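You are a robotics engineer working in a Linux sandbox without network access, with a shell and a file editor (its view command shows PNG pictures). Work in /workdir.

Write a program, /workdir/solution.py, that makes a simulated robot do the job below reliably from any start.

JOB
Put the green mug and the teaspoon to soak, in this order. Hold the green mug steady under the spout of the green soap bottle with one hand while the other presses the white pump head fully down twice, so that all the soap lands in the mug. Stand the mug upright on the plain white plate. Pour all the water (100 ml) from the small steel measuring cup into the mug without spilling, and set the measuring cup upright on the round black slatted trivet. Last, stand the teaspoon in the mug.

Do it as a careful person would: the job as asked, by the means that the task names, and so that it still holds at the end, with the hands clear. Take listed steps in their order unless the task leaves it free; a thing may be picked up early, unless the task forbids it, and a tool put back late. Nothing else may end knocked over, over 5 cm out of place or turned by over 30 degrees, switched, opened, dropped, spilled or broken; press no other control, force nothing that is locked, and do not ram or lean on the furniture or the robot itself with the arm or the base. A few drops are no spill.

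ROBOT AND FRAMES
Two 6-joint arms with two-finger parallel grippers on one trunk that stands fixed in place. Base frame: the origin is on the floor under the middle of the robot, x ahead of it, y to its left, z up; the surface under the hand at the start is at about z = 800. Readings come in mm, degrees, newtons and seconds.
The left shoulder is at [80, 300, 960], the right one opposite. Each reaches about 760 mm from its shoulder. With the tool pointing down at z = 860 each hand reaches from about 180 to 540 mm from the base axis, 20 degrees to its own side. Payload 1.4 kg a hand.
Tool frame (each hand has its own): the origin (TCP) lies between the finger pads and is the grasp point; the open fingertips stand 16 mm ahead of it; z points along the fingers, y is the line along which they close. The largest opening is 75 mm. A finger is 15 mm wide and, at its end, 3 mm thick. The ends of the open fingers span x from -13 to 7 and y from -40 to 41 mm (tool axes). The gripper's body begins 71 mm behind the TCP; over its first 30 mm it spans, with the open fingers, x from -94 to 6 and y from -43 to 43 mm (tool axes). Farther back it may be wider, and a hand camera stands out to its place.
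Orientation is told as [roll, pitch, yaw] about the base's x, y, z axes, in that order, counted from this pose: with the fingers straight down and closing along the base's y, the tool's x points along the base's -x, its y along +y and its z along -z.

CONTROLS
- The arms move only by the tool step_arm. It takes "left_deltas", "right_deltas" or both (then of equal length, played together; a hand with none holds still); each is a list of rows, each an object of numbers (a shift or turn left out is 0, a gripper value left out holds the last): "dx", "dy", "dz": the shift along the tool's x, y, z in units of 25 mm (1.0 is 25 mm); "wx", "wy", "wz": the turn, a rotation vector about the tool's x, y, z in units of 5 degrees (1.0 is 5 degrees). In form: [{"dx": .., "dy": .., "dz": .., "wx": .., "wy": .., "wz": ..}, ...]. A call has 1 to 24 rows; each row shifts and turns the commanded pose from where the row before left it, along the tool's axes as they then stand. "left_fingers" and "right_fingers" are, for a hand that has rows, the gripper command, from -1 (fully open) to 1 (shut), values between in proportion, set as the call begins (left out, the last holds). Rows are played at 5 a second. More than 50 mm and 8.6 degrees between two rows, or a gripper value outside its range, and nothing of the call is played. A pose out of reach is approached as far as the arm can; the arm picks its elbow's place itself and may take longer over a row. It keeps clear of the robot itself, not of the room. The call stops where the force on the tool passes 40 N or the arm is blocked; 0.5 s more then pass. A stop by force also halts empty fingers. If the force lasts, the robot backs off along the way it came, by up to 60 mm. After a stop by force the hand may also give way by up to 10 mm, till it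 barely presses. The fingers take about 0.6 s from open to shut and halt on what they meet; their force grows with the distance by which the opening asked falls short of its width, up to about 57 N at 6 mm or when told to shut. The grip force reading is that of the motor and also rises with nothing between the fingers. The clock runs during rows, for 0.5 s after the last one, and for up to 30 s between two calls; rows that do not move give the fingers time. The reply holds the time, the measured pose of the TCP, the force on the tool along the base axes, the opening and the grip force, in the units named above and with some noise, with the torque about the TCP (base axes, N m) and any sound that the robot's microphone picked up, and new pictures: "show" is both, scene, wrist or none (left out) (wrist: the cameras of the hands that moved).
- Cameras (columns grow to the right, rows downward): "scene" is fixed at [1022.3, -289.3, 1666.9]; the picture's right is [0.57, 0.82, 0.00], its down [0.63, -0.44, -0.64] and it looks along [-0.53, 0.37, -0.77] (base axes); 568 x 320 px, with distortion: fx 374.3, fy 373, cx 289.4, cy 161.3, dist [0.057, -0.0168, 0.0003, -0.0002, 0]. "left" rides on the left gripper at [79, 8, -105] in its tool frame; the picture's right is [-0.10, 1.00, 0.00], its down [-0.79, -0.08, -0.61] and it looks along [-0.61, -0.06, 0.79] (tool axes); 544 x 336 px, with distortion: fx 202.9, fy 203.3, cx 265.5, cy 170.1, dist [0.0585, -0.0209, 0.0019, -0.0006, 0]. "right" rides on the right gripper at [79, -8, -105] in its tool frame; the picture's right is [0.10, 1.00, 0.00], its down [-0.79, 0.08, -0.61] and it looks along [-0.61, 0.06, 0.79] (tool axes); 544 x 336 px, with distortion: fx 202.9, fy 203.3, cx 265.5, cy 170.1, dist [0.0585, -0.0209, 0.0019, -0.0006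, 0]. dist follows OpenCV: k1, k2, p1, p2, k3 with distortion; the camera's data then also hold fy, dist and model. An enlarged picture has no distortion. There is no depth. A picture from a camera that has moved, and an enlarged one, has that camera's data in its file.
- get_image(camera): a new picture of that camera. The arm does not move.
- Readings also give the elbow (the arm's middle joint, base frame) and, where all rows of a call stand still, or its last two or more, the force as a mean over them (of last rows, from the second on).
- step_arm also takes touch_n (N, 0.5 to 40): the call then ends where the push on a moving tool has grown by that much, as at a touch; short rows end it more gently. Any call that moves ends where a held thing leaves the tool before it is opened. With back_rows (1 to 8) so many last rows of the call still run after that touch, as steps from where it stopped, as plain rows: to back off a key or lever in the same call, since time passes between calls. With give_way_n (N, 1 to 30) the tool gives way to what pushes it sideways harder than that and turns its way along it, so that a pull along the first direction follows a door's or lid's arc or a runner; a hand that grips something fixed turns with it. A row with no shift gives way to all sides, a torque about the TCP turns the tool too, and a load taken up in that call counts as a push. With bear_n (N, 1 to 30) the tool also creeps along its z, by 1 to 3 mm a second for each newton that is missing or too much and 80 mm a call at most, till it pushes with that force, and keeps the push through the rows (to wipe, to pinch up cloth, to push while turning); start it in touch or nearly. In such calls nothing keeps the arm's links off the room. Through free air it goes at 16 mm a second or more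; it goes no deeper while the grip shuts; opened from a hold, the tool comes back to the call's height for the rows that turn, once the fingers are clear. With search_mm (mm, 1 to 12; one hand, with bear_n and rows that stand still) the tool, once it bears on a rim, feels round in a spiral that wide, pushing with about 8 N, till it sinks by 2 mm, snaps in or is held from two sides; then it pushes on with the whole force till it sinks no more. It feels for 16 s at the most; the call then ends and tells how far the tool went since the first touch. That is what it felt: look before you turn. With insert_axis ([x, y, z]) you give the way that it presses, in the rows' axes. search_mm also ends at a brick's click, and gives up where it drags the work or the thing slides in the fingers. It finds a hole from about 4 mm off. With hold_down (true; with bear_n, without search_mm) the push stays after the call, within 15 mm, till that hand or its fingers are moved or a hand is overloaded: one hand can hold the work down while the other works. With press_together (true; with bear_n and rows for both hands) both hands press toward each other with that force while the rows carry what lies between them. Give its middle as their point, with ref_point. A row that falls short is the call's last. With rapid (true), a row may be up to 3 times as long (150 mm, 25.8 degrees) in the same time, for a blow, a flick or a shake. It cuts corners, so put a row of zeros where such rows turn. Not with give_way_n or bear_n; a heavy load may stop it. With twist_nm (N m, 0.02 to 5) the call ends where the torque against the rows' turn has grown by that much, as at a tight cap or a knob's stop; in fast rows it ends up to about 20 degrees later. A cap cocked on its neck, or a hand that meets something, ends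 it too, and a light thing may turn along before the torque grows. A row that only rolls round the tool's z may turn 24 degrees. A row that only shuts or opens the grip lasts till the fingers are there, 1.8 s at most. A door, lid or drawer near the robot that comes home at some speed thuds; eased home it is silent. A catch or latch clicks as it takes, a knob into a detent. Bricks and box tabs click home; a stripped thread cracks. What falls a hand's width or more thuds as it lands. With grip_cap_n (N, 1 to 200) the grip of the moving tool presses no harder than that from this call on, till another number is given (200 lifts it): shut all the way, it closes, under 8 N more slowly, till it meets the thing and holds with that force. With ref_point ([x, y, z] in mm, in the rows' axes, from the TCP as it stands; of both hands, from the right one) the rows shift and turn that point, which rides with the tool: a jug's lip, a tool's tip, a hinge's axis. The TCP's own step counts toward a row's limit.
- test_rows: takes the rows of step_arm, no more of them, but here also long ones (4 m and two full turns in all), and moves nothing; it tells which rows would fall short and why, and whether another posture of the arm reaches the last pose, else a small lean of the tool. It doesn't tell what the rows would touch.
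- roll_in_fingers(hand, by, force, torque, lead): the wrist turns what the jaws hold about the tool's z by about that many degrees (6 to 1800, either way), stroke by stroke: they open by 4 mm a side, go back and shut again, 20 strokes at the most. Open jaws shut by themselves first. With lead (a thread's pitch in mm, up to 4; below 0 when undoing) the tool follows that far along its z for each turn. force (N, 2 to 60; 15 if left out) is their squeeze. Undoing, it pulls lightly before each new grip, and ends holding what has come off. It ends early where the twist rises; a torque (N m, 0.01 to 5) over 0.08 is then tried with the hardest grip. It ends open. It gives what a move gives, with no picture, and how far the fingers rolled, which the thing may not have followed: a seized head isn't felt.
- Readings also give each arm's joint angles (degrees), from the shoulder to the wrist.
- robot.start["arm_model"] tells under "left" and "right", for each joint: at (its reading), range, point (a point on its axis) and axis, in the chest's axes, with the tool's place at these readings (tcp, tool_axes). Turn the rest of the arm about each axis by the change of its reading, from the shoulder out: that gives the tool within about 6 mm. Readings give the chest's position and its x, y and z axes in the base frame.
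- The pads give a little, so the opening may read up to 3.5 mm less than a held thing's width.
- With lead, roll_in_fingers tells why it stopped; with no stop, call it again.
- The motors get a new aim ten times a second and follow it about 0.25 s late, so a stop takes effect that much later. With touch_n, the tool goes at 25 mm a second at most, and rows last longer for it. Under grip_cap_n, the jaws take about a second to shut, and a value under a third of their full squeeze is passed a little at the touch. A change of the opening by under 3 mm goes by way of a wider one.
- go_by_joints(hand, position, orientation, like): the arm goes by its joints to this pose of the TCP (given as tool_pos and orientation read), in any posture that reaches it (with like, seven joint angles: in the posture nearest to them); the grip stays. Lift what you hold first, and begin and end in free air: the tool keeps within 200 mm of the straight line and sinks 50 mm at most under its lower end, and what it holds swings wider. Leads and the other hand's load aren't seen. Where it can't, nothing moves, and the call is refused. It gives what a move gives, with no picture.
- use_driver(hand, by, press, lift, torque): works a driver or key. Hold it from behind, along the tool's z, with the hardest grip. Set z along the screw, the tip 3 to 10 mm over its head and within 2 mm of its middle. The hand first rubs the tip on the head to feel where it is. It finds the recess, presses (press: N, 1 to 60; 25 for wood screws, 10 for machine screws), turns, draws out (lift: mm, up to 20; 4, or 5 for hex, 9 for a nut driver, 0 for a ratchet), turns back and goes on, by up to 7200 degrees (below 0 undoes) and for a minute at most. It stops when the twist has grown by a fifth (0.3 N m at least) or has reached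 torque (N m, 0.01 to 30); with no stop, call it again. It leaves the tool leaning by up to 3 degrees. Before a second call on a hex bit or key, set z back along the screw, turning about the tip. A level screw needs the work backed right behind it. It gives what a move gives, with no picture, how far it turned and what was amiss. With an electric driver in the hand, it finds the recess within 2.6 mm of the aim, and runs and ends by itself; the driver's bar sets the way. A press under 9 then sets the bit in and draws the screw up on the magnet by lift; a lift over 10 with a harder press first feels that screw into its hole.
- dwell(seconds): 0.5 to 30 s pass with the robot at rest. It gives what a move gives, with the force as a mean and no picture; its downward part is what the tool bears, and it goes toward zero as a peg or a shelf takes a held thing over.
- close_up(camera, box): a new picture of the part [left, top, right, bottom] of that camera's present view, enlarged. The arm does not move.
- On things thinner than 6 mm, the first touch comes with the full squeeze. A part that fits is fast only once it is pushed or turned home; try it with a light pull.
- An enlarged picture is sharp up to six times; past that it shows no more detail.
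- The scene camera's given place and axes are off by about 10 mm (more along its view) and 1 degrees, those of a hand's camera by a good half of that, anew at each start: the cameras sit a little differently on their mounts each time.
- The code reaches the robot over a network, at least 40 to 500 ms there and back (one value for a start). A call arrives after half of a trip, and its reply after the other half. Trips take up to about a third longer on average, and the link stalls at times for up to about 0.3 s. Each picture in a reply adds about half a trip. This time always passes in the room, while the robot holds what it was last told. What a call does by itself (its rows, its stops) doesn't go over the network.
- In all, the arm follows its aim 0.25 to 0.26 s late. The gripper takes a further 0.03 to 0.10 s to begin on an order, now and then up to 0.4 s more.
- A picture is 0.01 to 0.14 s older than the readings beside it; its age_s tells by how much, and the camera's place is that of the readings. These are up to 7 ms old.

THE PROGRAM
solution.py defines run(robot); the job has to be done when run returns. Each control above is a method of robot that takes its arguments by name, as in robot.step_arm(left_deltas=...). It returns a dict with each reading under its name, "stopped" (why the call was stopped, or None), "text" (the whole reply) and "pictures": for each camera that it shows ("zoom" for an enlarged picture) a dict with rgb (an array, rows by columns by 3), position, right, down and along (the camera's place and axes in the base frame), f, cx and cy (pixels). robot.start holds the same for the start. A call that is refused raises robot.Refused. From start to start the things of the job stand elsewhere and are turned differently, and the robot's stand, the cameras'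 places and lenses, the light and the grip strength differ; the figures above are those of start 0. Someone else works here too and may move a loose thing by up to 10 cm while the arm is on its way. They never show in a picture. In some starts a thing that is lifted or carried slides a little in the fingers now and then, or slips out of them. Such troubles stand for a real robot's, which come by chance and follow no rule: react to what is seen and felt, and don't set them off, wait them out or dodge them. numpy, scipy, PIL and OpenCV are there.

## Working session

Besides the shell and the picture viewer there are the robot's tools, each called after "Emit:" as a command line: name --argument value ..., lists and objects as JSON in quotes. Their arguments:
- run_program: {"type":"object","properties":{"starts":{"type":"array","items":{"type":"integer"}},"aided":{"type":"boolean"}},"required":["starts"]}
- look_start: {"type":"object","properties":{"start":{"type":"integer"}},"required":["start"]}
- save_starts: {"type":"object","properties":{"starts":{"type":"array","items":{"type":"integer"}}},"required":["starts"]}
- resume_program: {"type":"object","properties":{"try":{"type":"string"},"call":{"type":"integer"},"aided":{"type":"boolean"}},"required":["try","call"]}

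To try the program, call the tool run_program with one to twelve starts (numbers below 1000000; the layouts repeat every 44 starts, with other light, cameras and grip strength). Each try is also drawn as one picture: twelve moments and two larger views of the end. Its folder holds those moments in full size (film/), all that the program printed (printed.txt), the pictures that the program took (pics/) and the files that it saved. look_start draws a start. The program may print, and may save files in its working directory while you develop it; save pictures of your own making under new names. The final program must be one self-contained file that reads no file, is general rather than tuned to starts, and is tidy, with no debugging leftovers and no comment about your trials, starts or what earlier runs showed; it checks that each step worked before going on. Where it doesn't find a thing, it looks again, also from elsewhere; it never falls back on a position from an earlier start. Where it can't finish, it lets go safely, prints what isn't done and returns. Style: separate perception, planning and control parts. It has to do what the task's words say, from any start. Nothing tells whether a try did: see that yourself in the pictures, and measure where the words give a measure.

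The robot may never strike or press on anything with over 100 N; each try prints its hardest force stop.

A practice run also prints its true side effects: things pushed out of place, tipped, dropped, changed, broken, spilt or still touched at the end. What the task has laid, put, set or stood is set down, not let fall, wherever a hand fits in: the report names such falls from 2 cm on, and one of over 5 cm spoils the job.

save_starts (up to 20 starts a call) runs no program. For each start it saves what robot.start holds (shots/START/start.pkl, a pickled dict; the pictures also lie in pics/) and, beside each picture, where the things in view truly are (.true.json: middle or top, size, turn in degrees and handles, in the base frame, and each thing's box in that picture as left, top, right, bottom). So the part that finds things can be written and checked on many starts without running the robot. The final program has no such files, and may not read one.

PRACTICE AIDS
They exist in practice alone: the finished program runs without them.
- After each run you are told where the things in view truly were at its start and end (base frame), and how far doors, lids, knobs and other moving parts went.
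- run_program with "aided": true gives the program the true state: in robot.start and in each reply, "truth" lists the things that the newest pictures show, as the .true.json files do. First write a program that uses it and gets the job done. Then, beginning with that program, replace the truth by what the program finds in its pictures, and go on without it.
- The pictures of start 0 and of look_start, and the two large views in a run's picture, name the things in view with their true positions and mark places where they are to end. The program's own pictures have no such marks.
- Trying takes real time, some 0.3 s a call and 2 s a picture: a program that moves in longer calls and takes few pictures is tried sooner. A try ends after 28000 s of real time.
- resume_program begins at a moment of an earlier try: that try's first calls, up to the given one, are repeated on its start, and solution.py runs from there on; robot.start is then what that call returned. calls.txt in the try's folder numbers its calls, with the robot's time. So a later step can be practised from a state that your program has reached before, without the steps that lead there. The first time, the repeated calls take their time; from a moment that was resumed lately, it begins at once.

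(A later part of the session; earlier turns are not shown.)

```bash
cd /workdir; sed -n 270,520p src/c_planning.py
```

```text
    opening: float
    widths: tuple
    cost: float = 0.0
    wobbles: np.ndarray = field(default_factory=lambda: np.eye(4)[None])
    wobble_costs: np.ndarray = field(default_factory=lambda: np.zeros(1))

    def approaches(self, pose):
        """Tool poses from which the closing fingers get this hold on a thing."""
        return pose @ self.wobbles @ self.hold


def mug_grasps():
    handle = [Grasp(pointing([64, 0, 68], 180, tilt), 44, (9, 19), cost) for tilt, cost in ((32, 0.3), (45, 0), (58, 0))]
    handle += [Grasp(pointing([67, 0, 70], 180, 67), 44, (9, 19), 0.3)]
    handle += [Grasp(pointing([66, 0, 66], 0, tilt), 44, (9, 19), 1.0) for tilt in (0, 15)]
    return handle + [Grasp(pointing(37 * direction(azimuth) + 88 * UP, azimuth + way, tilt), 34, (2, 16), cost)
                     for azimuth in np.arange(60.0, 301.0, 30.0) for way in (90, -90)
                     for tilt, cost in ((15, 1.0), (32, 0.7), (45, 0.5), (58, 0.7))]


def cup_grasps():
    return [Grasp(pointing([85, 0, 49.5], heading, tilt), 44, (13, 22), cost) for heading, tilt, cost in
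            ((180, 0, 0.4), (180, 15, 0.2), (180, 28, 0), (180, 40, 0), (180, 50, 0), (180, 59, 0.2),
             (0, 0, 0.4), (0, 15, 0.4), (0, 28, 0.4), (0, 40, 0.6))]


def spoon_grasps():
    """The fingertips go down to the table; jaws that are a little askew turn the spoon into line."""
    grasps = []
    for along, slopes in ((72.0, (0, 8, -8, 15, -15)), (86.0, (0, 6, -6))):
        slope, skew = combinations(slopes, (0, 10, -10, 20, -20))
        wobbles = shift([along, 0, 0]) @ turn("z", skew) @ turn("x", slope) @ shift([-along, 0, 0])
        for heading, tilt in zip(*combinations((0, 180), (0, 15, 30, 43))):
            hold = pointing([along, 0, 0], heading, tilt) @ shift([-6.0 * min(tilt / 15.0, 1.0), 0, -16])
            grasps.append(Grasp(hold, 26, (0.6, 10), 0.0, wobbles, (slope / 11.0) ** 2 + (skew / 18.0) ** 2))
    return grasps


def spoon_holds(grasp, width):
    """Poses of the spoon in the tool's frame: flat as it lay or, between narrow jaws, rolled onto either edge."""
    if width > 4.0:
        return inverse(grasp.hold)[None]
    along = carry(grasp.hold, [0.0, 0.0, 16.0])[0]
    heights = np.interp([along - 6.0, along, along + 6.0], SPOON_HANDLE[:, 0], SPOON_HANDLE[:, 2])
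    gripped = shift([along, 0.0, heights[1]]) @ turn("y", np.degrees(np.arctan2(heights[0] - heights[2], 12.0)))
    rolled = shift([along, 0.0, 5.0]) @ turn("y", 7.0) @ turn("x", [90.0, -90.0]) @ inverse(gripped)
    return inverse(grasp.hold) @ rolled


GRASPS = {"mug": mug_grasps(), "cup": cup_grasps(), "spoon": spoon_grasps()}


@dataclass
class Station:
    """The ways in which a held thing can do one step: for each, a few of its poses and a cost."""
    name: str
    paths: np.ndarray
    costs: np.ndarray
    meets: tuple = ()
    lets_go: bool = True

    def rate(self, space, grasp):
        opening = grasp.opening if self.lets_go else grasp.widths[1]
        return self.costs + space.strain(self.paths @ grasp.hold, opening, load_beads(self.name, grasp.hold), self.meets)


def seat_station(belief, name, support):
    """Stand a thing on a support, near its middle."""
    centre = belief.pose(support)[:3, 3]
    limit = {"plate": 22.0, "trivet": 40.0}[support]
    homeward = [azimuth_of(arm_root(side) - centre) for side in SIDES]
    places = np.vstack([np.zeros(3)] + [share * limit * direction(way) for way in homeward for share in (0.5, 1.0)])
    place, yaw = combinations(range(len(places)), np.arange(0.0, 360.0, 15.0))
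    offsets = places[place.astype(int)]
    seats = standing(*(centre + offsets)[:, :2].T, yaw, TABLE_Z + PROFILES[support][1][0])
    handle_ends = carry(seats, SOLIDS[name].beads[:, :3].max(0))
    over_spoon = shortfall(length((handle_ends - carry(belief.pose("spoon"), [70.0, 0.0, 0.0]))[:, :2]), 150.0)
    return Station(name, np.stack([raised(seats, HOVER), seats], 1), 0.8 * (length(offsets) / limit) ** 2 + 8.0 * over_spoon, (support,))


def spare_station(belief, space, name):
    """Lay a thing down on bare table, to take it up in another way."""
    spots = space.table.spots()
    room = np.minimum(space.table.room(spots), space.gaps(np.c_[spots, np.full((len(spots), 2), [TABLE_Z + 15.0, 0.0])]) + 15.0)
    distances = np.array([length(spots - arm_root(side)[:2]) for side in SIDES])
    able = (room > 68.0) & (distances.min(0) < 640.0) & (distances.min(0) > 260.0)
    spots = spots[able][peaks(spots[able], -distances.max(0)[able], 55.0, 9 if name == "mug" else 14)]
    spot, yaw = combinations(range(len(spots)), np.arange(0.0, 360.0, 30.0 if name == "mug" else 15.0))
    seats = standing(*spots[spot.astype(int)].T, yaw)
    if name == "spoon":
        seats = seats @ shift([-50.0, 0, 0])
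        seats = seats[space.table.room(carry(seats, np.array([SPOON_TIP, SPOON_HANDLE[-1]]))).min(1) > 35.0]
    return Station(name, np.stack([raised(seats, HOVER), seats], 1), np.zeros(len(seats)))


def pouring(mug, angles, heading, lip, swing):
    """Poses of the cup as it tips, with its lip close over the middle of the mug."""
    tip, past_middle = np.radians(np.clip(angles, 0.1, 90.0)), 3.0
    height = MUG_HEIGHT + 9.0 + np.minimum(CUP_HEIGHT * np.cos(tip), (MUG_RADIUS + past_middle) / np.tan(tip))
    heading = heading + swing * np.asarray(angles) / 100.0
    return (shift(mug[:3, 3] + past_middle * direction(heading) + np.multiply.outer(height, UP)) @ turn("z", heading)
            @ turn("y", angles) @ turn("z", -lip) @ shift(-CUP_RADIUS * direction(lip) - CUP_HEIGHT * UP))


class PourStation(Station):
    LAST_ANGLE = 104.0
    WAYS = np.array(combinations(np.arange(0.0, 360.0, 15.0), (70, 90, 110, 130, 155, 180, 205, 230, 250, 270, 290), (0, 35, -35))).T

    def __init__(self, belief):
        angles = np.linspace(0.0, self.LAST_ANGLE, 5)
        paths = pouring(belief.pose("mug"), angles, *self.WAYS.T[..., None])
        super().__init__("cup", paths, 0.4 * np.abs(self.WAYS[:, 2]) / 35.0, ("mug",), False)


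def spoon_station(belief):
    """Lower the spoon into the mug, bowl first, leaning a little or not at all."""
    lean, toward, spin, drop = combinations((0, 11, 22), np.arange(0.0, 360.0, 45.0), np.arange(0.0, 360.0, 20.0), (3, 13))
    lean, toward, spin, drop = (values[(lean > 0) | (toward == 0)] for values in (lean, toward, spin, drop))
    tips = belief.pose("mug")[:3, 3] + np.outer(MUG_FLOOR + drop, UP) - 0.62 * lean[:, None] * direction(toward)
    attitudes = turn("z", toward) @ turn("y", lean - 90.0) @ turn("x", spin) @ shift(-SPOON_TIP)
    above = belief.pose("mug")[:3, 3] + (MUG_HEIGHT + 22.0) * UP
    mouth = belief.pose("mug")[:3, 3] + (MUG_HEIGHT - 35.0) * UP
    paths = np.stack([shift(above) @ attitudes, shift(mouth) @ attitudes, shift(tips) @ attitudes], 1)
    return Station("spoon", paths, 0.5 * (lean / 22.0) ** 2 + 0.08 * drop, ("mug", "plate"))


def soap_paths(belief):
    """Poses of the mug before the spout and under it, and their costs."""
    bottle = belief.pose("bottle")
    aside, yaw = combinations((0, 11, -11), np.arange(0.0, 360.0, 12.0))
    holds = bottle @ standing(87.0, aside, yaw, 24.0)
    return np.stack([shift(25.0 * bottle[:3, 0]) @ holds, holds], 1), np.abs(aside) / 11.0


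def press_paths(belief):
    """Tool poses with the fingertips over the pump head, on it, and at the end of its stroke."""
    top = carry(belief.pose("bottle"), PUMP_TOP)
    heading, tilt, short = combinations(np.arange(0.0, 360.0, 6.0), (20, 35, 48, 58, 66, 74, 82, 90), (0, 6))
    heading, tilt, short = (values[(tilt > 80) | (short == 0) & ((tilt > 70) | (heading % 12 == 0))] for values in (heading, tilt, short))
    touch = pointing(top - short[:, None] * direction(heading), heading, tilt) @ shift(-FINGERTIP)
    return np.stack([raised(touch, 25.0), touch, raised(touch, -PUMP_STROKE)], 1), ((tilt - 50.0) / 35.0) ** 2 + 0.3 * short


def pressing_aim(joints, side, share=1.0):
    """The command under which the soft joints press the fingertips down."""
    return joints + joint_sag(joints, side, FINGERTIP, share * PUMP_FORCE)


class SoapStation(Station):
    """Hold the mug under the nozzle in such a way that the other hand can press the pump."""

    def __init__(self, planner):
        bottle = planner.belief.pose("bottle")
        super().__init__("mug", *soap_paths(planner.belief), (), False)
        self.stream = move_beads(bottle, beads([NOZZLE, NOZZLE - 60.0 * UP], 7, 4))
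        self.presses = {side: self._presses(planner, side) for side in SIDES}

    @staticmethod
    def _presses(planner, side):
        """Each press as its index, its cost, and the room that the arm and its command take."""
        space = planner.space(side, without=("bottle", "mug"), other_arm=False)
        paths, costs = press_paths(planner.belief)
        costs = costs + space.strain(paths, 2.0)
        presses = []
        for i in np.argsort(costs)[:min(np.isfinite(costs).sum(), 24)]:
            joints = space.joints(paths[i])
            aims = pressing_aim(joints[-1], side, np.array([0.35, 0.7, 1.0]))
            if joint_room(aims).min() > 1.0:
                swept = [part[:, ::3 if len(part[0]) > 12 else 1].reshape(-1, 4) for part in space.arm(np.vstack([joints[::2], aims]), 2.0)]
                presses.append((i, costs[i] + 2.0 * abs(joints[-1, 4]) / 90.0, np.vstack(swept)))
        return presses

    def press_costs(self, side, holder):
        """What each press by a hand costs beside the other arm's beads."""
        gaps = np.array([sphere_gap(holder, swept).min() for _, _, swept in self.presses[side]])
        return np.where(gaps > 8.0, [cost for _, cost, _ in self.presses[side]] + 5.0 * shortfall(gaps, 50.0), np.inf)

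    def rate(self, space, grasp):
        costs = super().rate(space, grasp)
        order = np.argsort(costs)[:min(np.isfinite(costs).sum(), 5)]
        result = np.full(len(costs), np.inf)
        for i in order:
            parts = space.arm(space.joints(self.paths[i, -1] @ grasp.hold), grasp.widths[1])
            if sphere_gap(np.vstack(parts), self.stream).min() > 12.0:
                holder = np.vstack([part[::3 if len(part) > 12 else 1] for part in parts[:-1]])
                result[i] = costs[i] + self.press_costs(other_side(space.side), holder).min(initial=np.inf)
        return result


class Planner:
    """Chooses hands, grasps and places so that all the steps left for a thing can be done."""

    REGRASP = 3.0

    def __init__(self, belief, table):
        self.belief, self.table = belief, table

    def space(self, side, **options):
        return Space(self.belief, self.table, side, **options)

    def _spaces(self, name):
        return {side: self.space(side, without=(name,), hollow=("mug",), other_arm=False) for side in SIDES}

    def _costs_ahead(self, name, stations, holds, spare=None):
        """What all steps cost from each hold on: if the next move is the first step, and if it is to lay the thing down."""
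        spaces, picking = self._spaces(name), np.array([grasp.cost for _, grasp in holds])
        if spare is not None:
            placing = np.array([spare.rate(spaces[side], grasp) for side, grasp in holds]).reshape(len(holds), -1)
        ahead, lying = np.zeros(len(holds)), None
        for station in stations[::-1]:
            doing = ahead + [station.rate(spaces[side], grasp).min() if np.isfinite(cost) else np.inf
                             for (side, grasp), cost in zip(holds, ahead)]
            ahead = doing
            for _ in range(0 if spare is None else 2):
                lying = self.REGRASP + (placing + (picking + ahead)[:, None]).min(0)
                ahead = np.minimum(doing, (placing + lying).min(1, initial=np.inf))
        return ahead, doing, None if spare is None else placing + lying

    def picks(self, name, stations):
        """Ways to take a thing up, the best first, as (side, grasp, tool pose)."""
        spaces, pose, options = self._spaces(name), self.belief.pose(name), []
        holds = [(side, grasp) for side in SIDES for grasp in GRASPS[name]]
        for side, grasp in holds:
            tools = grasp.approaches(pose)
            costs = grasp.cost + grasp.wobble_costs + spaces[side].strain(np.stack([raised(tools, HOVER), tools], 1), grasp.opening)
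            options.append((costs.min(), tools[costs.argmin()]))
        taking = np.array([cost for cost, _ in options])
        able, totals = np.flatnonzero(np.isfinite(taking)), np.full(len(holds), np.inf)
        totals[able] = taking[able] + self._costs_ahead(name, stations, [holds[i] for i in able])[0]
        if len(able) and totals.min() > taking.min() + self.REGRASP + 1.5 * len(stations):
            totals = taking + self._costs_ahead(name, stations, holds, spare_station(self.belief, spaces["left"], name))[0]
        self.totals = np.sort(totals)  # dev-only
        return [(*holds[i], options[i][1]) for i in np.argsort(totals) if np.isfinite(totals[i])]

    def next_station(self, name, stations, side, grasp):
        """Where a held thing goes next, and what each way of that station costs."""
        space = self._spaces(name)[side]
        direct = self._costs_ahead(name, stations, [(side, grasp)])[0][0]
        self.totals = [direct]  # dev-only
        if direct > self.REGRASP + 1.5 * len(stations):
            spare = spare_station(self.belief, space, name)
            holds = [(side, replace(grasp, cost=np.inf))] + [(hand, other) for hand in SIDES for other in GRASPS[name]]
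            _, doing, laying = self._costs_ahead(name, stations, holds, spare)
            if laying[0].min(initial=np.inf) < doing[0] - 0.5:
                return spare, laying[0]
        return stations[0], stations[0].rate(space, grasp)
```

```bash
cd /workdir; cat src/d_control.py; cat exp/devhooks.py
```

```text
from c_planning import *  # dev-only

# ======================================================================================
# CONTROL: moving the soft arms
# ======================================================================================

ROW_SHIFT, ROW_TURN, ROW_JOINT = 42.0, 7.0, 7.0
MAX_ROWS, EASE_ROWS = 24, 3
FULL_OPENING = 75.0


class Arm:
    """One arm. Paths are joint angles as the motors read them.

    The command leads each joint by its friction and is raised by the sag under the load.
    """

    def __init__(self, robot, side):
        self.robot, self.side, self.listener = robot, side, None
        self.load_point, self.load = np.zeros(3), 0.0
        self._read(robot.start)
        self._forget_command()

    def _read(self, reply):
        self.reply = reply
        self.joints = read_joints(reply, self.side)
        self.opening = reply[self.side + "_gripper_width"]

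    def _forget_command(self):
        self.aim, self.goal = self.joints.copy(), self.joints.copy()
        self.lead, self.bias = np.zeros(6), np.zeros(6)

    def _sag(self, joints, load):
        return joint_sag(joints, self.side, self.load_point, load)

    def rows(self, aims):
        """Rows of step_arm that take the command through these joint angles."""
        poses = forward(np.vstack([self.aim, aims]), self.side)
        steps = untwist(inverse(poses[:-1]) @ poses[1:]) / np.repeat([25.0, 5.0], 3)
        return [dict(zip(("dx", "dy", "dz", "wx", "wy", "wz"), map(float, step))) for step in steps]

    def _play(self, aims, **options):
        reply = self.robot.step_arm(**{self.side + "_deltas": self.rows(aims)}, **options)
        self._read(reply)
        self.listener(reply)
        self.aim = aims[-1]
        if reply["stopped"]:
            self._forget_command()
            raise Trouble(f"the {self.side} arm was stopped: {reply['stopped']}")

    def follow(self, path, speed=1.0, load=None):
        """Go along a path; with load, the weight that is borne changes to it on the way."""
        path = np.vstack([self.goal, path])
        loads = np.linspace(self.load, self.load if load is None else load, len(path))
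        leads = [self.lead]
        for step in np.diff(path, axis=0):
            leads.append(np.clip(leads[-1] + 2.0 * step, -DEADBAND, DEADBAND))
        aims = np.vstack([self.aim, (path + self.bias + leads - self._sag(path, loads))[1:]])
        aims = np.clip(aims, JOINT_LOW - [0, 1, 1.5, 0.7, 0.7, 0.7], JOINT_HIGH + 0.7)
        poses = forward(aims, self.side)
        steps = untwist(inverse(poses[:-1]) @ poses[1:])
        cost = np.max([length(steps[:, :3]) / ROW_SHIFT, length(steps[:, 3:]) / ROW_TURN,
                       np.abs(np.diff(aims, axis=0)).max(1) / ROW_JOINT], axis=0) / speed
        progress = np.r_[0.0, np.cumsum(cost + 1e-6)]
        self.goal, self.lead, self.load = path[-1], leads[-1], loads[-1]
        calls = int(np.ceil(progress[-1] / (MAX_ROWS - EASE_ROWS - 1)))
        for call in range(calls):
            share = progress[-1] / calls
            count = int(np.ceil(share)) + (EASE_ROWS if share > 0.4 else 1)
            pace = np.minimum(np.minimum(np.arange(count), np.arange(count)[::-1]) + 1.0, EASE_ROWS + 1)
            at = share * (call + np.cumsum(pace) / pace.sum())
            self._play(np.stack([np.interp(at, progress, column) for column in aims.T], -1))

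    def miss(self):
        """How far the tool reads from where it should be."""
        return length(forward(self.joints, self.side)[:3, 3] - forward(self.goal, self.side)[:3, 3])

    def settle(self, within=2.0, tries=3):
        """Nudge the command until the joints read what they should."""
        for _ in range(tries):
            error = self.goal - self.joints
            if self.miss() < within and np.abs(error).max() < within / 2.0:
                return
            way = np.sign(error) * (np.abs(error) > 0.3 * DEADBAND)
            slack = np.where(way == 0, 0.0, way * DEADBAND - self.lead)
            self.bias += np.where(np.abs(slack) < 0.5 * DEADBAND, 0.9 * error * np.abs(way),
                                  way * np.maximum(np.abs(error) - np.abs(slack), 0.0))
            self.lead = self.lead + slack
            self.follow(self.goal[None], 0.5)

    def fingers(self, opening, force=200.0):
        """Open to a width; at zero, shut with at most that force."""
        command = float(np.clip(1.0 - 2.0 * opening / FULL_OPENING, -1.0, 1.0))
        self._play(np.tile(self.aim, (6, 1)), grip_cap_n=force, **{self.side + "_fingers": command})

    def stroke(self, bottom):
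        """Press down toward these joint angles with the pump's force and let up again, in one call."""
        deepest = pressing_aim(bottom, self.side) + self.bias + self.lead
        ramp_down = np.linspace(self.aim, deepest, 9)
        self._play(np.vstack([ramp_down[1:], np.tile(deepest, (6, 1)), ramp_down[-2::-1]]))

    def softness(self):
        """How far the load's point sinks for each newton."""
        places = carry(forward(np.array([self.goal, self.goal + self._sag(self.goal, 1.0)]), self.side), self.load_point)
        return places[0, 2] - places[1, 2]

    def weight(self):
        """The load as the lag of the wrist's joints tells it."""
        unit = self._sag(self.joints, 1.0)
        lag = self.joints - self.aim + self.lead
        return float(unit @ lag / (unit @ unit))


class Mover:
    """Moves both arms among the things. Poses are where the tools truly are."""

    def __init__(self, arms, planner):
        self.arms, self.planner, self.belief = arms, planner, planner.belief
        self.floor = TABLE_Z
        for arm in arms.values():
            arm.listener = self.belief.read

    def held(self, side):
        return next((name for name, holder in self.belief.holder.items() if holder == side), None)

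    def space(self, side):
        return self.planner.space(side, hollow=("mug",), floor=self.floor)

    def go(self, side, joints):
        """Take an arm to a posture along a free route, if there is one."""
        arm, name = self.arms[side], self.held(side)
        if np.abs(joints - arm.goal).max() < 0.5:
            return True
        hold = None if name is None else inverse(self.belief.local(name))
        legs = joint_room(joints) > 0.0 and Router(self.space(side), arm.opening, name, hold).route(arm.goal, joints)
        for leg in legs or ():
            arm.follow(leg, 0.9 if name is None else 0.6)
        return bool(legs)

    def go_to(self, side, tool):
        return self.go(side, self.space(side).joints(tool))

    def sweep(self, side, tools, speed=0.4, load=None):
        """Take the tool through these poses."""
        path = self.space(side).joints(tools)
        if joint_room(path).min() < -1.0:
            raise Trouble(f"the {side} arm does not reach")
        self.arms[side].follow(path, speed, load)

    def goal(self, side):
        return self.space(side).tool(self.arms[side].goal)

    def glide(self, side, tool, speed=0.4, load=None):
        self.sweep(side, between(self.goal(side), tool, 8), speed, load)

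    def aim(self, side, tool, speed=0.4):
        """Go straight to a pose and correct what the soft joints leave."""
        self.glide(side, tool, speed)
        self.arms[side].settle()
        if self.arms[side].miss() > 9.0:
            raise Trouble(f"something holds the {side} hand up")

    def rise(self, side, height):
        """Lift an empty hand out from among the things."""
        arm = self.arms[side]
        if self.belief.tool(side)[2, 3] < height - 15.0:
            for leg in way_up(self.planner.space(side, hollow=("mug",)), arm.goal, arm.opening, height) or ():
                arm.follow(leg, 0.5)

    def park(self, side):
        if not self.go(side, PARK[side]):
            self.rise(side, CLEAR_HEIGHT)
            if not self.go(side, PARK[side]):
                raise Trouble(f"the {side} arm finds no way back")
# ---- dev hooks (logging only) ----
import time as _time, traceback as _tb, os as _os, pickle as _pk
np.set_printoptions(precision=1,suppress=True,linewidth=220)
_LOG=None;_TR={};_N=[0];_CLK=[0.]
def _p(*a): print('%6.1f'%_CLK[0],*a,file=_LOG,flush=True)
_NAMES={'mug':'mug','cup':'measuring cup','spoon':'teaspoon','plate':'side plate','trivet':'trivet','bottle':'soap bottle'}
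_CEN={'mug':(19,0,47.5),'cup':(43.5,0,26),'spoon':(47,0,7),'plate':(0,0,10),'trivet':(0,0,9),'bottle':(0,0,66)}
def _err(B,name):
    t=_TR.get(_NAMES.get(name))
    if t is None or name not in B.anchor: return ''
    P=B.pose(name);e=carry(P,_CEN[name])-t['centre']
    return 'err%s y%d tilt %d/%s'%(e.round().astype(int),wrap(yaw_of(P)+180*(name=='spoon')-t['yaw']) if name in('mug','cup','spoon') else 0,lean_of(P),t.get('tilt'))
class _Proxy:
    def __init__(s,r): s._r=r;s.start=r.start;s.Refused=r.Refused;s._note(r.start)
    def _note(s,r):
        if 'clock' in r: _CLK[0]=r['clock']
        for t in r.get('truth') or (): _TR[t['name']]=t
    def __getattr__(s,k):
        f=getattr(s._r,k)
        def g(**kw):
            r=f(**kw);s._note(r)
            if k=='step_arm':
                sd='left' if 'left_deltas' in kw else 'right'
                _p('      step',sd[0],len(kw[sd+'_deltas']),np.array(r[sd+'_tool_pos']),'w',r[sd+'_gripper_width'],'F',np.array(r[sd+'_contact_force']),r['stopped'] or '',*[l for l in r['text'].split('\n') if 'sound' in l.lower() or 'short' in l.lower() or 'heard' in l.lower()])
            return r
        return g
def _wrap(cls,name,after=None,before=None):
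    f=getattr(cls,name)
    def g(self,*a,**k):
        if before: before(self,*a,**k)
        r=f(self,*a,**k)
        if after: after(self,r,*a,**k)
        return r
    setattr(cls,name,g)
def _draw(view,S):
    sc=1 if view.size[0]>700 else 1.5
    im=cv2.resize(view.rgb,None,fx=sc,fy=sc,interpolation=cv2.INTER_CUBIC);B=S.belief
    for name in B.anchor:
        eye=S._hide_others(view,name);o=Outline.of(name);px,nr,dp,fc=view.project(o,(eye@B.pose(name))[None])
        seen=view.cover[view.cells(px[0])]>dp[0]
        for p,n,f,m,s,d in zip(px[0],nr[0],fc[0],o.marks,seen,dp[0]):
            if not f or d<20 or abs(p).max()>5000: continue
            p=(p+.5)*sc-.5;t=np.array([-n[1],n[0]])*1.5*sc
            if m[7]==0: cv2.line(im,tuple(np.int32((p-t)*16)),tuple(np.int32((p+t)*16)),(255,0,0) if s else (0,0,255),1,cv2.LINE_AA,4)
    _N[0]+=1;cv2.imwrite('v%03d.jpg'%_N[0],im[...,::-1],[cv2.IMWRITE_JPEG_QUALITY,88]);return _N[0]
_FITS={}
def _see_before(S,view,name,shifted=None): S.last=None
def _see_after(S,r,view,name,shifted=None):
    if shifted is None: _FITS.setdefault(name,[]).append('-' if S.last is None else '%s%.2f/%.1f/%d'%({True:'',False:'F',None:'?'}[r],S.last.fit,S.last.share,S.last.surprise))
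_wrap(Sight,'see',_see_after,_see_before)
def _track_after(S,r,view,*a):
    _p('   view',_draw(view,S),view.camera,' '.join('%s:%s'%(k,','.join(v)) for k,v in _FITS.items() if set(v)!={'-'}),list(S.turn_votes) or '');_FITS.clear()
_wrap(Sight,'track_all',_track_after)
_wrap(Sight,'find',lambda S,r,view,name,*a:_p('   find',view.camera,name,r,'%.2f/%.1f'%(S.first.fit,S.first.share) if hasattr(S,'first') else '',_err(S.belief,name)))
_wrap(Sight,'choose_hold',lambda S,r,views,*a:_p('   hold',[_draw(v,S) for v in views],r,np.round(np.array(S.results)*100),_err(S.belief,'spoon')))
def _ss(S,r,view):
    _p('  spoon_stands',view.camera,r,'%.2f/%.1f'%(S.last.fit,S.last.share));_pk.dump((view.rgb,view.f,view.centre,inverse(S.belief.camera(view.camera))@S.belief.pose('mug')),open('stands%d.pkl'%_N[0],'wb'))
_wrap(Sight,'spoon_stands',_ss)
_wrap(Scout,'check',lambda s,r,side,names:_p('  check',side,r,*['| %s %s'%(n,_err(s.belief,n)) for n in names]))
def _surv(s,r):
    for n in s.belief.anchor: _p('  have',n,s.belief.pose(n)[:2,3],'%d'%yaw_of(s.belief.pose(n)),n in s.sure,_err(s.belief,n))
    for sd in SIDES: _p('  cal',sd,s.belief._part((sd,'offset'),None),s.belief._part((sd,'base'),None)[:3])
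    tb=s.sight.table;cv2.imwrite('table.png',np.uint8(np.dstack([tb.inside*120,np.minimum(tb._room*2,255),(tb._clutter==0)*255]))[::-1,::-1])
_wrap(Scout,'survey',_surv)
_wrap(Scout,'look_at',before=lambda s,p,e:_p('look_at',p))
_wrap(Router,'route',lambda s,r,a,b:_p('    route',s.space.side,None if r is None else len(r),'gaps',s.end_gaps,'to',b))
_wrap(Arm,'settle',lambda s,r,*a:_p('    settled',s.side,'miss %.1f W %.1f'%(s.miss(),s.weight())))
_wrap(Job,'reach_over',lambda s,r,name,st:_p('PICK',name,r[0],GRASPS[name].index(r[1]),s.planner.totals[:3]))
_wrap(Job,'bring',lambda s,r,side,st,c:_p('BROUGHT',st.name,type(st).__name__,st.meets,r,'%.1f'%c[r]))
_wrap(Job,'on_pump',lambda s,r,side,touch:_p('  on_pump',r,carry(s.belief.tool(side),FINGERTIP)-carry(touch,FINGERTIP),'tilt %d'%(180-lean_of(touch))))
_wrap(Job,'recover',before=lambda s:_p('RECOVER'))
_oi=Trouble.__init__
def _ti(self,*a): _p('TROUBLE',*a);_oi(self,*a)
Trouble.__init__=_ti
_run=run
def run(robot):
    global _LOG
    cv2.setNumThreads(1);_LOG=open('log.txt','w');t0=_time.process_time()
    try: _run(_Proxy(robot))
    except Exception: _tb.print_exc(file=_LOG);print('CRASH',_tb.format_exc()[-400:])
    _p('cpu',_time.process_time()-t0);_LOG.close()
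```

```bash
cd /workdir; cat src/e_job.py
```

```text
from d_control import *  # dev-only

# ======================================================================================
# THE JOB
# ======================================================================================

NEEDED = ("bottle", "trivet", "mug", "plate", "cup", "spoon")
EMPTY_WEIGHT, WATER_WEIGHT = {"mug": 3.15, "cup": 0.8, "spoon": 0.2}, 1.0
CENTRE_OF_MASS = {"mug": (4.0, 0.0, 45.0), "cup": (12.0, 0.0, 25.0), "spoon": (30.0, 0.0, 8.0)}


class Scout:
    """Moves the hands' cameras about to find the things and to keep track of them."""

    def __init__(self, robot, arms):
        self.robot, self.belief = robot, Belief(robot.start)
        self.sight = Sight(robot, self.belief)
        self.planner = Planner(self.belief, self.sight.table)
        self.mover = Mover(arms, self.planner)
        self.sure, self.last_place = set(), {}
        self.first_views = [View(side, [robot.start["pictures"][side]]) for side in SIDES]
        for view in self.first_views:
            self.sight.see_fingers(view)

    def leave_start(self):
        """Get both hands clear of the tall things that may stand right beside them."""
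        for view in [self.sight.overview()] + self.first_views:
            self.sight.track_all(view)
            self.sight.find_missing(view, ("bottle", "mug", "roll", "trivet"))
        for side in SIDES:
            self.mover.arms[side].fingers(NARROW)
            self.mover.rise(side, CLEAR_HEIGHT)
        self.mover.floor = TABLE_Z + 235.0
        for side in SIDES:
            self.mover.park(side)

    def observe(self, view, names=Sight.ORDER):
        """Take in a view. What a hand's camera has seen is sure; what is gone from its place is not."""
        verdicts = self.sight.track_all(view, names)
        for name, verdict in verdicts.items():
            if verdict is False or name in self.sight.turn_votes:
                self.sure.discard(name)
            elif verdict and view.camera != "scene":
                self.sure.add(name)
        return verdicts

    def survey(self):
        """Find the things and map the table, from the scene camera and from above with each hand."""
        sight, mover = self.sight, self.mover
        overview = sight.overview()
        sight.find_missing(overview, Sight.ORDER[:-1])
        sight.map_table(overview)
        sight.find_missing(overview, ("spoon",))
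        mover.floor = TABLE_Z + 235.0
        for side in SIDES:
            for joints in SURVEY[side]:
                if mover.go(side, joints):
                    view = sight.hand_view(side)
                    self.observe(view)
                    sight.find_missing(view, NEEDED + ("roll",))
            mover.park(side)
        mover.floor = TABLE_Z
        sight.map_table(overview)

    def look_at(self, point, earlier):
        """A view of a point from a free hand, from a new direction if possible."""
        options = [(cost, side, joints) for side in SIDES if self.mover.held(side) is None
                   for cost, joints in viewpoints(self.planner.space(side, other_arm=False), self.belief, point, earlier)]
        for _, side, joints in sorted(options, key=lambda option: option[0]):
            if self.mover.held(other_side(side)) is None:
                self.mover.park(other_side(side))
            if self.mover.go(side, joints):
                earlier.append(self.belief.camera(side)[:3, 3])
                return self.sight.hand_view(side)
        return None

    def places_to_search(self, name):
        spots = self.sight.table.spots()
        guess = self.last_place.get(name, np.array([520.0, 0.0, TABLE_Z]))
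        return [np.r_[spots[i], TABLE_Z] for i in peaks(spots, -length(spots - guess[:2]), 170.0, 8)]

    def lose(self, name):
        self.last_place[name] = self.belief.pose(name)[:3, 3]
        self.belief.forget(name)
        self.sight.turn_votes.pop(name, None)
        self.sure.discard(name)

    def locate(self, name):
        """Make sure of where a thing stands and how it is turned, looking from elsewhere if need be."""
        belief, earlier, searched = self.belief, [], 0
        for _ in range(12):
            if name in self.sure or name in belief.holder:
                return
            if name not in belief.anchor and searched % 4 == 0:
                for side in SIDES:
                    if self.mover.held(side) is None:
                        self.mover.park(side)
                self.sight.find_missing(self.sight.overview(), (name,))
            if name in belief.anchor:
                point = belief.pose(name)[:3, 3]
            else:
                places = self.places_to_search(name)
                point, searched = places[searched % len(places)], searched + 1
            view = self.look_at(point, earlier)
            if view is not None:
                self.sight.find_missing(view, (name,))
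                if self.observe(view).get(name) is False:
                    self.lose(name)
        raise GiveUp(f"the {name} was not found")

    def spoon_stands(self):
        """Look for the spoon in the mug, from afar and then from near by."""
        mouth, earlier = carry(self.belief.pose("mug"), MUG_HEIGHT * UP), []
        for attempt in range(3):
            view = self.look_at(mouth, earlier) if attempt else self.sight.scene_view(mouth, 130.0)
            if view is not None and self.observe(view).get("mug") and self.sight.spoon_stands(view):
                return True
        return False

    def check(self, side, names):
        """Look at things with a hand's camera and with the scene camera; complain if one is not where it was."""
        belief = self.belief
        before = {name: belief.pose(name) for name in names if name not in belief.holder}
        near = self.observe(self.sight.hand_view(side))
        afar = self.observe(self.sight.scene_view(np.mean([belief.pose(name)[:3, 3] for name in names], 0) + 40.0 * UP, 170.0))
        for name, pose in before.items():
            if not near[name] and (afar[name] is False or near[name] is False and not afar[name]):
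                self.lose(name)
                raise Trouble(f"the {name} is gone from its place")
            change = untwist(inverse(pose) @ belief.pose(name))
            if length(change[:2]) > 15.0 or name in self.sight.turn_votes or abs(change[5]) > 12.0 and len(MARKS[name][1]):
                raise Trouble(f"the {name} has been moved")
        return {name: bool(near[name] or afar[name]) for name in names}


@dataclass
class Step:
    """One step of the job: what it is, the thing in hand, what else it needs, its station and its action."""
    text: str
    thing: str
    needs: str
    station: callable
    action: callable


class Job:
    PATIENCE = 8

    def __init__(self, scout):
        self.scout, self.belief, self.sight = scout, scout.belief, scout.sight
        self.planner, self.mover, self.arms = scout.planner, scout.mover, scout.mover.arms
        self.grasp, self.strokes, self.weight = None, 0, dict(EMPTY_WEIGHT, cup=EMPTY_WEIGHT["cup"] + WATER_WEIGHT)
        self.steps = [
            Step("soap in the mug", "mug", "bottle", lambda: SoapStation(self.planner), self.pump_soap),
            Step("mug on the plate", "mug", "plate", lambda: seat_station(self.belief, "mug", "plate"), self.set_down),
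            Step("water in the mug", "cup", "mug", lambda: PourStation(self.belief), self.pour),
            Step("measuring cup on the trivet", "cup", "trivet", lambda: seat_station(self.belief, "cup", "trivet"), self.set_down),
            Step("teaspoon in the mug", "spoon", "mug", lambda: spoon_station(self.belief), self.stand_spoon),
        ]

    # ---- The order of things ----

    def run(self):
        troubles = 0
        while self.steps:
            try:
                if troubles:
                    self.recover()
                self.do_step()
                troubles = 0
            except Trouble as trouble:
                print(f"{self.steps[0].text}: {trouble}")
                troubles += 1
                if troubles > self.PATIENCE:
                    raise GiveUp(str(trouble)) from trouble

    def do_step(self):
        """Do the next step, taking its thing up, or laying it down to take it in a better way, as needed."""
        step, name = self.steps[0], self.steps[0].thing
        ahead = [later for later in self.steps if later.thing == name]
        for _ in range(8):
            for needed in [name] + [later.needs for later in ahead]:
                self.scout.locate(needed)
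            stations = [later.station() for later in ahead]
            if name not in self.belief.holder:
                self.take(name, stations)
                continue
            side = self.belief.holder[name]
            grasp = replace(self.grasp, hold=self.hold(name))
            station, costs = self.planner.next_station(name, stations, side, grasp)
            way = self.bring(side, station, costs)
            if station is stations[0]:
                step.action(side, step.station, way)
                self.steps.pop(0)
                return
            self.set_down(side, lambda: station, way)
        raise Trouble(f"no hold on the {name} serves")

    def recover(self):
        """Find out what the hands still hold and get the empty ones clear."""
        for side, arm in self.arms.items():
            name = self.mover.held(side)
            if name is not None and not self.has_grip(side):
                self.scout.lose(name)
                arm.load = 0.0
            if self.mover.held(side) is None:
                if arm.opening < NARROW - 2.0:
                    arm.fingers(NARROW)
                self.mover.rise(side, self.belief.tool(side)[2, 3] + HOVER if self.belief.tool(side)[2, 3] < 1020.0 else 0.0)

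    def wind_up(self):
        """Set down whatever is still held and clear the hands."""
        for side in SIDES:
            name = self.mover.held(side)
            try:
                if name is not None and self.has_grip(side):
                    space = self.planner.space(side, other_arm=False)
                    spare = spare_station(self.belief, space, name)
                    way = self.bring(side, spare, spare.rate(space, replace(self.grasp, hold=self.hold(name))))
                    self.set_down(side, lambda: spare, way)
                self.mover.park(side)
            except Trouble as trouble:
                print(f"clearing the {side} hand: {trouble}")

    # ---- Taking, bringing and setting down ----

    def hold(self, name):
        return inverse(self.belief.local(name))

    def has_grip(self, side):
        return self.grasp.widths[0] <= self.arms[side].opening <= self.grasp.widths[1]

    def check_grip(self, side):
        if not self.has_grip(side):
            raise Trouble(f"the {self.mover.held(side)} is no longer in the fingers")

    def reach_over(self, name, stations):
        """Bring an open hand over a thing. Returns the hand, the grasp and the tool's pose for it in the thing's frame."""
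        for side, grasp, tool in self.planner.picks(name, stations)[:8]:
            relative = inverse(self.belief.pose(name)) @ tool
            self.mover.park(other_side(side))
            if abs(self.arms[side].opening - grasp.opening) > 3.0:
                self.arms[side].fingers(grasp.opening)
            if self.mover.go_to(side, raised(tool, HOVER)):
                return side, grasp, relative
        self.scout.sure.discard(name)
        raise Trouble(f"no hand gets at the {name}")

    def take(self, name, stations):
        belief, mover = self.belief, self.mover
        side, self.grasp, relative = self.reach_over(name, stations)
        arm, lowest = self.arms[side], 9.0 if name == "spoon" else 0.0
        self.scout.check(side, (name,))
        for height in (HOVER - 8.0, lowest):
            mover.aim(side, raised(belief.pose(name) @ relative, height))
            self.scout.check(side, (name,))
        mover.aim(side, raised(belief.pose(name) @ relative, lowest))
        if name == "spoon":
            arm.load_point = FINGERTIP
            mover.glide(side, belief.pose(name) @ relative, 0.2, load=-1.8)
        arm.fingers(0.0)
        if not self.has_grip(side):
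            arm.fingers(self.grasp.opening)
            mover.glide(side, raised(mover.goal(side), HOVER), load=0.0)
            self.scout.sure.discard(name)
            raise Trouble(f"the fingers missed the {name}")
        off = untwist(inverse(relative) @ inverse(belief.pose(name)) @ belief.tool(side))
        hold = self.grasp.hold @ twist(off * [1, 0, 1, 0, 1, 0] * (name != "spoon"))
        belief.hold(name, side, inverse(hold), [3.0, 2.0, 3.0, 3.0, 3.0, 4.0])
        self.lift(side, name)

    def lift(self, side, name):
        mover, start = self.mover, self.mover.goal(side)
        if name != "spoon":
            self.arms[side].load_point = carry(self.belief.local(name), CENTRE_OF_MASS[name])
        mover.glide(side, raised(start, 4.0), 0.2, load=self.weight[name])
        mover.glide(side, raised(start, HOVER), 0.3)
        self.check_grip(side)
        if name == "spoon":
            views = [self.sight.hand_view(side), self.sight.scene_view(self.belief.pose(name)[:3, 3], 150.0)]
            self.sight.choose_hold(views, name, spoon_holds(self.grasp, self.arms[side].opening), [4.0, 1.5, 4.0, 6.0, 7.0, 6.0])
        self.scout.check(side, (name,))

    def bring(self, side, station, costs):
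        """Carry the held thing to the start of one of a station's ways, and tell which."""
        self.mover.park(other_side(side))
        for way in np.argsort(costs)[:6]:
            if np.isfinite(costs[way]) and self.mover.go_to(side, station.paths[way, 0] @ self.hold(station.name)):
                self.check_grip(side)
                return way
        raise Trouble(f"the {station.name} cannot be brought to its place")

    def set_down(self, side, station, way):
        belief, mover, arm = self.belief, self.mover, self.arms[side]
        name, supports = station().name, station().meets
        self.scout.check(side, (name,) + supports)
        mover.aim(side, raised(station().paths[way, -1], 30.0) @ self.hold(name))
        self.scout.check(side, (name,) + supports)
        seat = station().paths[way, -1]
        mover.aim(side, raised(seat, 8.0) @ self.hold(name), 0.3)
        mover.glide(side, raised(seat, -3.0) @ self.hold(name), 0.1, load=-1.0)
        self.check_grip(side)
        belief.define(name, lambda x: stood_up(belief.pose(name, x), seat), [2.5, 2.5, 1.5, 0.5, 0.5, 3.0])
        mover.glide(side, mover.goal(side), load=0.0)
        arm.fingers(self.grasp.opening)
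        mover.glide(side, raised(mover.goal(side), HOVER + 3.0))
        self.scout.sure.discard(name)
        self.scout.check(side, (name,) + supports)
        for support in supports:
            if length((belief.pose(name) - belief.pose(support))[:2, 3]) > SOLIDS[support].drums[0][0] - 45.0:
                raise Trouble(f"the {name} is not on the {support}")

    # ---- Soap ----

    def hold_under_nozzle(self, side, way, end=-1):
        self.mover.aim(side, soap_paths(self.belief)[0][way, end] @ self.hold("mug"), 0.3)

    def pump_soap(self, side, station, way):
        presser = other_side(side)
        self.scout.check(side, ("mug", "bottle"))
        self.hold_under_nozzle(side, way)
        self.scout.check(side, ("mug", "bottle"))
        press = self.reach_pump(presser, station())
        while self.strokes < 2:
            for height in (20.0, 9.0):
                self.scout.check(presser, ("mug", "bottle"))
                self.mover.aim(presser, raised(press_paths(self.belief)[0][press, 1], height), 0.3)
            self.catch_the_stream(side, way)
            self.press_pump(presser, press_paths(self.belief)[0][press])
        self.sight.rest(3.0)
        self.mover.park(presser)
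        self.hold_under_nozzle(side, way, 0)

    def reach_pump(self, side, station):
        """Bring shut fingers over the pump head in a way that leaves room for the other arm."""
        holder = other_side(side)
        beside = np.vstack(self.planner.space(holder).arm(self.arms[holder].goal, self.arms[holder].opening))
        costs = station.press_costs(side, beside)
        self.arms[side].fingers(0.0, 20.0)
        for i in np.argsort(costs)[:min(np.isfinite(costs).sum(), 5)]:
            press = station.presses[side][i][0]
            if self.mover.go_to(side, press_paths(self.belief)[0][press, 0]):
                return press
        raise Trouble("the free hand does not get at the pump")

    def catch_the_stream(self, side, way):
        """Make sure that the nozzle is well inside the mouth of the mug."""
        for _ in range(3):
            self.scout.check(side, ("mug", "bottle"))
            self.check_grip(side)
            mouths = carry(np.array([self.belief.pose("mug"), soap_paths(self.belief)[0][way, -1]]), MUG_HEIGHT * UP)
            if length((mouths[0] - mouths[1])[:2]) < 5.0:
                return
            self.hold_under_nozzle(side, way)
        raise Trouble("the mug does not stay under the nozzle")

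    def on_pump(self, side, touch):
        """Whether the head bears the fingertips, whose command lies below it."""
        off = carry(self.belief.tool(side), FINGERTIP) - carry(touch, FINGERTIP)
        return abs(off[2]) < 10.0 and length(off[:2]) < 13.0

    def press_pump(self, side, path):
        arm, (above, touch, _) = self.arms[side], path
        arm.load_point = FINGERTIP
        self.mover.glide(side, raised(touch, -1.0), 0.1)
        self.mover.glide(side, raised(touch, -2.0), 0.2, load=-17.0 / arm.softness())
        borne = self.on_pump(side, touch)
        if borne:
            self.strokes += 1
            arm.stroke(self.mover.space(side).joints(raised(self.belief.tool(side), -PUMP_STROKE)))
            if not self.on_pump(side, touch):
                print("the fingers left the pump head during a stroke")
        self.mover.glide(side, touch, 0.3, load=0.0)
        self.mover.glide(side, above, 0.3)
        if not borne:
            raise Trouble("the fingers missed the pump head")

    # ---- Water ----

    def pour(self, side, station, way):
        belief, mover = self.belief, self.mover

        def tipping(first, last):
            return pouring(belief.pose("mug"), np.linspace(first, last, 20), *PourStation.WAYS[way]) @ self.hold("cup")

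        self.scout.check(side, ("cup", "mug"))
        mover.aim(side, raised(tipping(0.0, 0.0)[0], 10.0))
        self.scout.check(side, ("cup", "mug"))
        mover.sweep(side, tipping(0.0, 22.0))
        self.arms[side].settle()
        self.scout.check(side, ("cup", "mug"))
        mover.aim(side, tipping(22.0, 22.0)[0])
        self.check_grip(side)
        mover.sweep(side, tipping(22.0, PourStation.LAST_ANGLE), 1.0, EMPTY_WEIGHT["cup"])
        self.sight.rest(2.0)
        self.scout.observe(self.sight.hand_view(side), ("cup",))
        emptied = lean_of(belief.pose("cup")) > 92.0
        self.sight.rest(2.0)
        mover.sweep(side, np.concatenate([tipping(PourStation.LAST_ANGLE, 0.0), raised(tipping(0.0, 0.0)[:1], 20.0)]), 0.8)
        if not emptied:
            raise Trouble("the cup did not tip far enough")
        self.weight["cup"] = EMPTY_WEIGHT["cup"]

    # ---- Spoon ----

    def stand_spoon(self, side, station, way):
        mover, arm = self.mover, self.arms[side]
        self.scout.check(side, ("spoon", "mug"))
        mover.aim(side, raised(station().paths[way, 0], -8.0) @ self.hold("spoon"))
        self.scout.check(side, ("spoon", "mug"))
        above, mouth, inside = station().paths[way] @ self.hold("spoon")
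        mover.aim(side, raised(above, -10.0))
        try:
            mover.aim(side, mouth, 0.3)
        except Trouble:
            mover.glide(side, above)
            raise
        mover.glide(side, inside, 0.2)
        self.check_grip(side)
        arm.fingers(self.grasp.opening)
        self.scout.lose("spoon")
        away = mover.goal(side) @ shift([0.0, 0.0, -35.0])
        mover.glide(side, away, 0.2, load=0.0)
        mover.glide(side, raised(away, 60.0))
        mover.park(side)
        if not self.scout.spoon_stands():
            self.scout.last_place["spoon"] = self.belief.pose("mug")[:3, 3]
            raise Trouble("the spoon is not seen in the mug")


def run(robot):
    arms = {side: Arm(robot, side) for side in SIDES}
    scout = Scout(robot, arms)
    job = Job(scout)
    try:
        scout.leave_start()
        scout = Scout(robot, arms)
        scout.sight.rest(0.5)
        job = Job(scout)
        scout.survey()
        for name in NEEDED:
            scout.locate(name)
        job.run()
    except (Trouble, GiveUp, robot.Refused) as reason:
        print(f"Giving up: {reason}")
    job.wind_up()
    print("Not done: " + ", ".join(step.text for step in job.steps) if job.steps else "All done.")
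```

```bash
cd /workdir; ls runs | tail -20; ls runs/028_start42* 2>/dev/null | head -30
```

```text
025_start23
025_start26
025_start28
025_start31
025_start42
025_start5
025_start6
026_start1
026_start25
026_start3
026_start4
027_start25
027_start3
027_start4
028_start0
028_start1
028_start2
028_start27
028_start35
028_start42
calls.txt
film
film.png
log.txt
pics
printed.txt
solution.py
table.png
v001.jpg
v002.jpg
v003.jpg
v004.jpg
v005.jpg
v006.jpg
v007.jpg
v008.jpg
v009.jpg
v010.jpg
v011.jpg
v012.jpg
v013.jpg
v014.jpg
v015.jpg
v016.jpg
v017.jpg
v018.jpg
v019.jpg
v020.jpg
v021.jpg
v022.jpg
```

```bash
cd /workdir; cat exp/plantest.py; cat tools/sub.py; cat tools/grid.py
```

```text
from ptest import *
from c_planning import *
import pickle
def world(n,off=0):
    st=pickle.load(open(f'/workdir/shots/{n}/start.pkl','rb'));B=Belief(st);T=TP(truth(n));tb=Table()
    for k in T: B.place(k,T[k],np.ones(6))
    loc=carry(inverse(T['bottle']@turn('z',180)),np.c_[tb.GRID.reshape(-1,2),np.full(tb.inside.size,800)]).reshape(tb.inside.shape+(3,))
    hull=(loc[...,0]>-330)&(loc[...,1]<400);cl=(loc[...,0]>85)&(loc[...,1]<-30)|(loc[...,1]<-640)&hull
    tb.inside=hull&tb.IN_REACH;tb._clutter=tb._distance(cl);tb._room=tb._distance(cl|~hull)
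    for s in SIDES: B.state[B.block[s,'offset']][3]=off;B.state[B.block[s,'base']][0]=off*4
    return B,tb,T
PARK={s:backward(pointing([230,430*SIGN[s],1130],35*SIGN[s],45),s) for s in SIDES}
def sim(n,off=0,routes=True):
    B,tb,T=world(n,off);P=Planner(B,tb);out=[];t0=time.time()
    for s in SIDES:
        w=way_up(P.space(s),B.joints[s],20,1090);out.append('X' if w is None else str(len(w)));B.joints[s]=PARK[s].copy()
    def go(s,tool,op,name=None,hold=None):
        sp=P.space(s);q=sp.joints(tool)
        r=Router(sp,op,name,hold).route(B.joints[s],q) if routes else [0]
        if r is not None: B.joints[s]=q
        return r
    steps={'mug':[lambda:SoapStation(P),lambda:seat_station(B,'mug','plate')],'cup':[lambda:PourStation(B),lambda:seat_station(B,'cup','trivet')],'spoon':[lambda:spoon_station(B)]}
    for name,mk in steps.items():
        out.append('| '+name);mk=list(mk);it=0
        while mk and it<12:
            it+=1;sts=[f() for f in mk]
            if name not in B.holder:
                o=P.picks(name,sts)
                if not o: out.append('NOPICK!!');break
                s,g,tool=o[0];r=go(s,raised(tool,HOVER),g.opening);out.append('%s%d(%.1f)/%s'%(s[0].upper(),GRASPS[name].index(g),P.totals[0],len(r) if r else '!!'))
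                B.joints[s]=P.space(s).joints(raised(tool,HOVER));B.define(name,lambda x:np.tile(inverse(g.hold),(len(x),1,1)),np.ones(6),s);continue
            st,c=P.next_station(name,sts,s,g)
            if not np.isfinite(c.min()): out.append('NOWAY!!');B.forget(name);break
            i=c.argmin();r=go(s,st.paths[i,0]@g.hold,g.widths[1],name,g.hold);out.append('%s(%.1f)/%s'%('do' if st is sts[0] else 'lay',c.min(),len(r) if r else '!!'))
            B.joints[s]=P.space(s).joints(st.paths[i,0]@g.hold)
            if st is sts[0]: mk.pop(0)
            if st.lets_go:
                B.place(name,st.paths[i,-1],np.ones(6))
                if name!='spoon' and not go(s,P.space(s).tool(PARK[s]),20): out.append('park!!')
                B.joints[s]=PARK[s].copy()
    print(n,*out,'%.0fs'%(time.time()-t0),flush=True)
if __name__=='__main__':
    for n in map(int,sys.argv[2:]): sim(n,float(sys.argv[1]))
def sub(path, old, new, count=1):
    path='/workdir/'+path if not path.startswith('/') else path
    s=open(path).read(); assert s.count(old)==count,(path,old[:80],s.count(old)); open(path,'w').write(s.replace(old,new))
A,M,B,C,D,E='src/a_geometry.py','src/a_models.py','src/b_perception.py','src/c_planning.py','src/d_control.py','src/e_job.py'
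H='exp/devhooks.py'
import sys,cv2,numpy as np
# grid.py out cols scale files...
out,cols,sc=sys.argv[1],int(sys.argv[2]),float(sys.argv[3])
ims=[]
for f in sys.argv[4:]:
    im=cv2.imread(f)
    im=cv2.resize(im,None,fx=sc,fy=sc,interpolation=cv2.INTER_AREA if sc<1 else cv2.INTER_CUBIC)
    cv2.putText(im,f.split('/')[-1][:-4],(3,14),0,0.5,(0,0,255),1)
    ims.append(im)
H=max(i.shape[0] for i in ims);W=max(i.shape[1] for i in ims)
ims=[cv2.copyMakeBorder(i,0,H-i.shape[0],0,W-i.shape[1],0) for i in ims]
while len(ims)%cols: ims.append(ims[0]*0)
cv2.imwrite(out,np.vstack([np.hstack(ims[i:i+cols]) for i in range(0,len(ims),cols)]))
```

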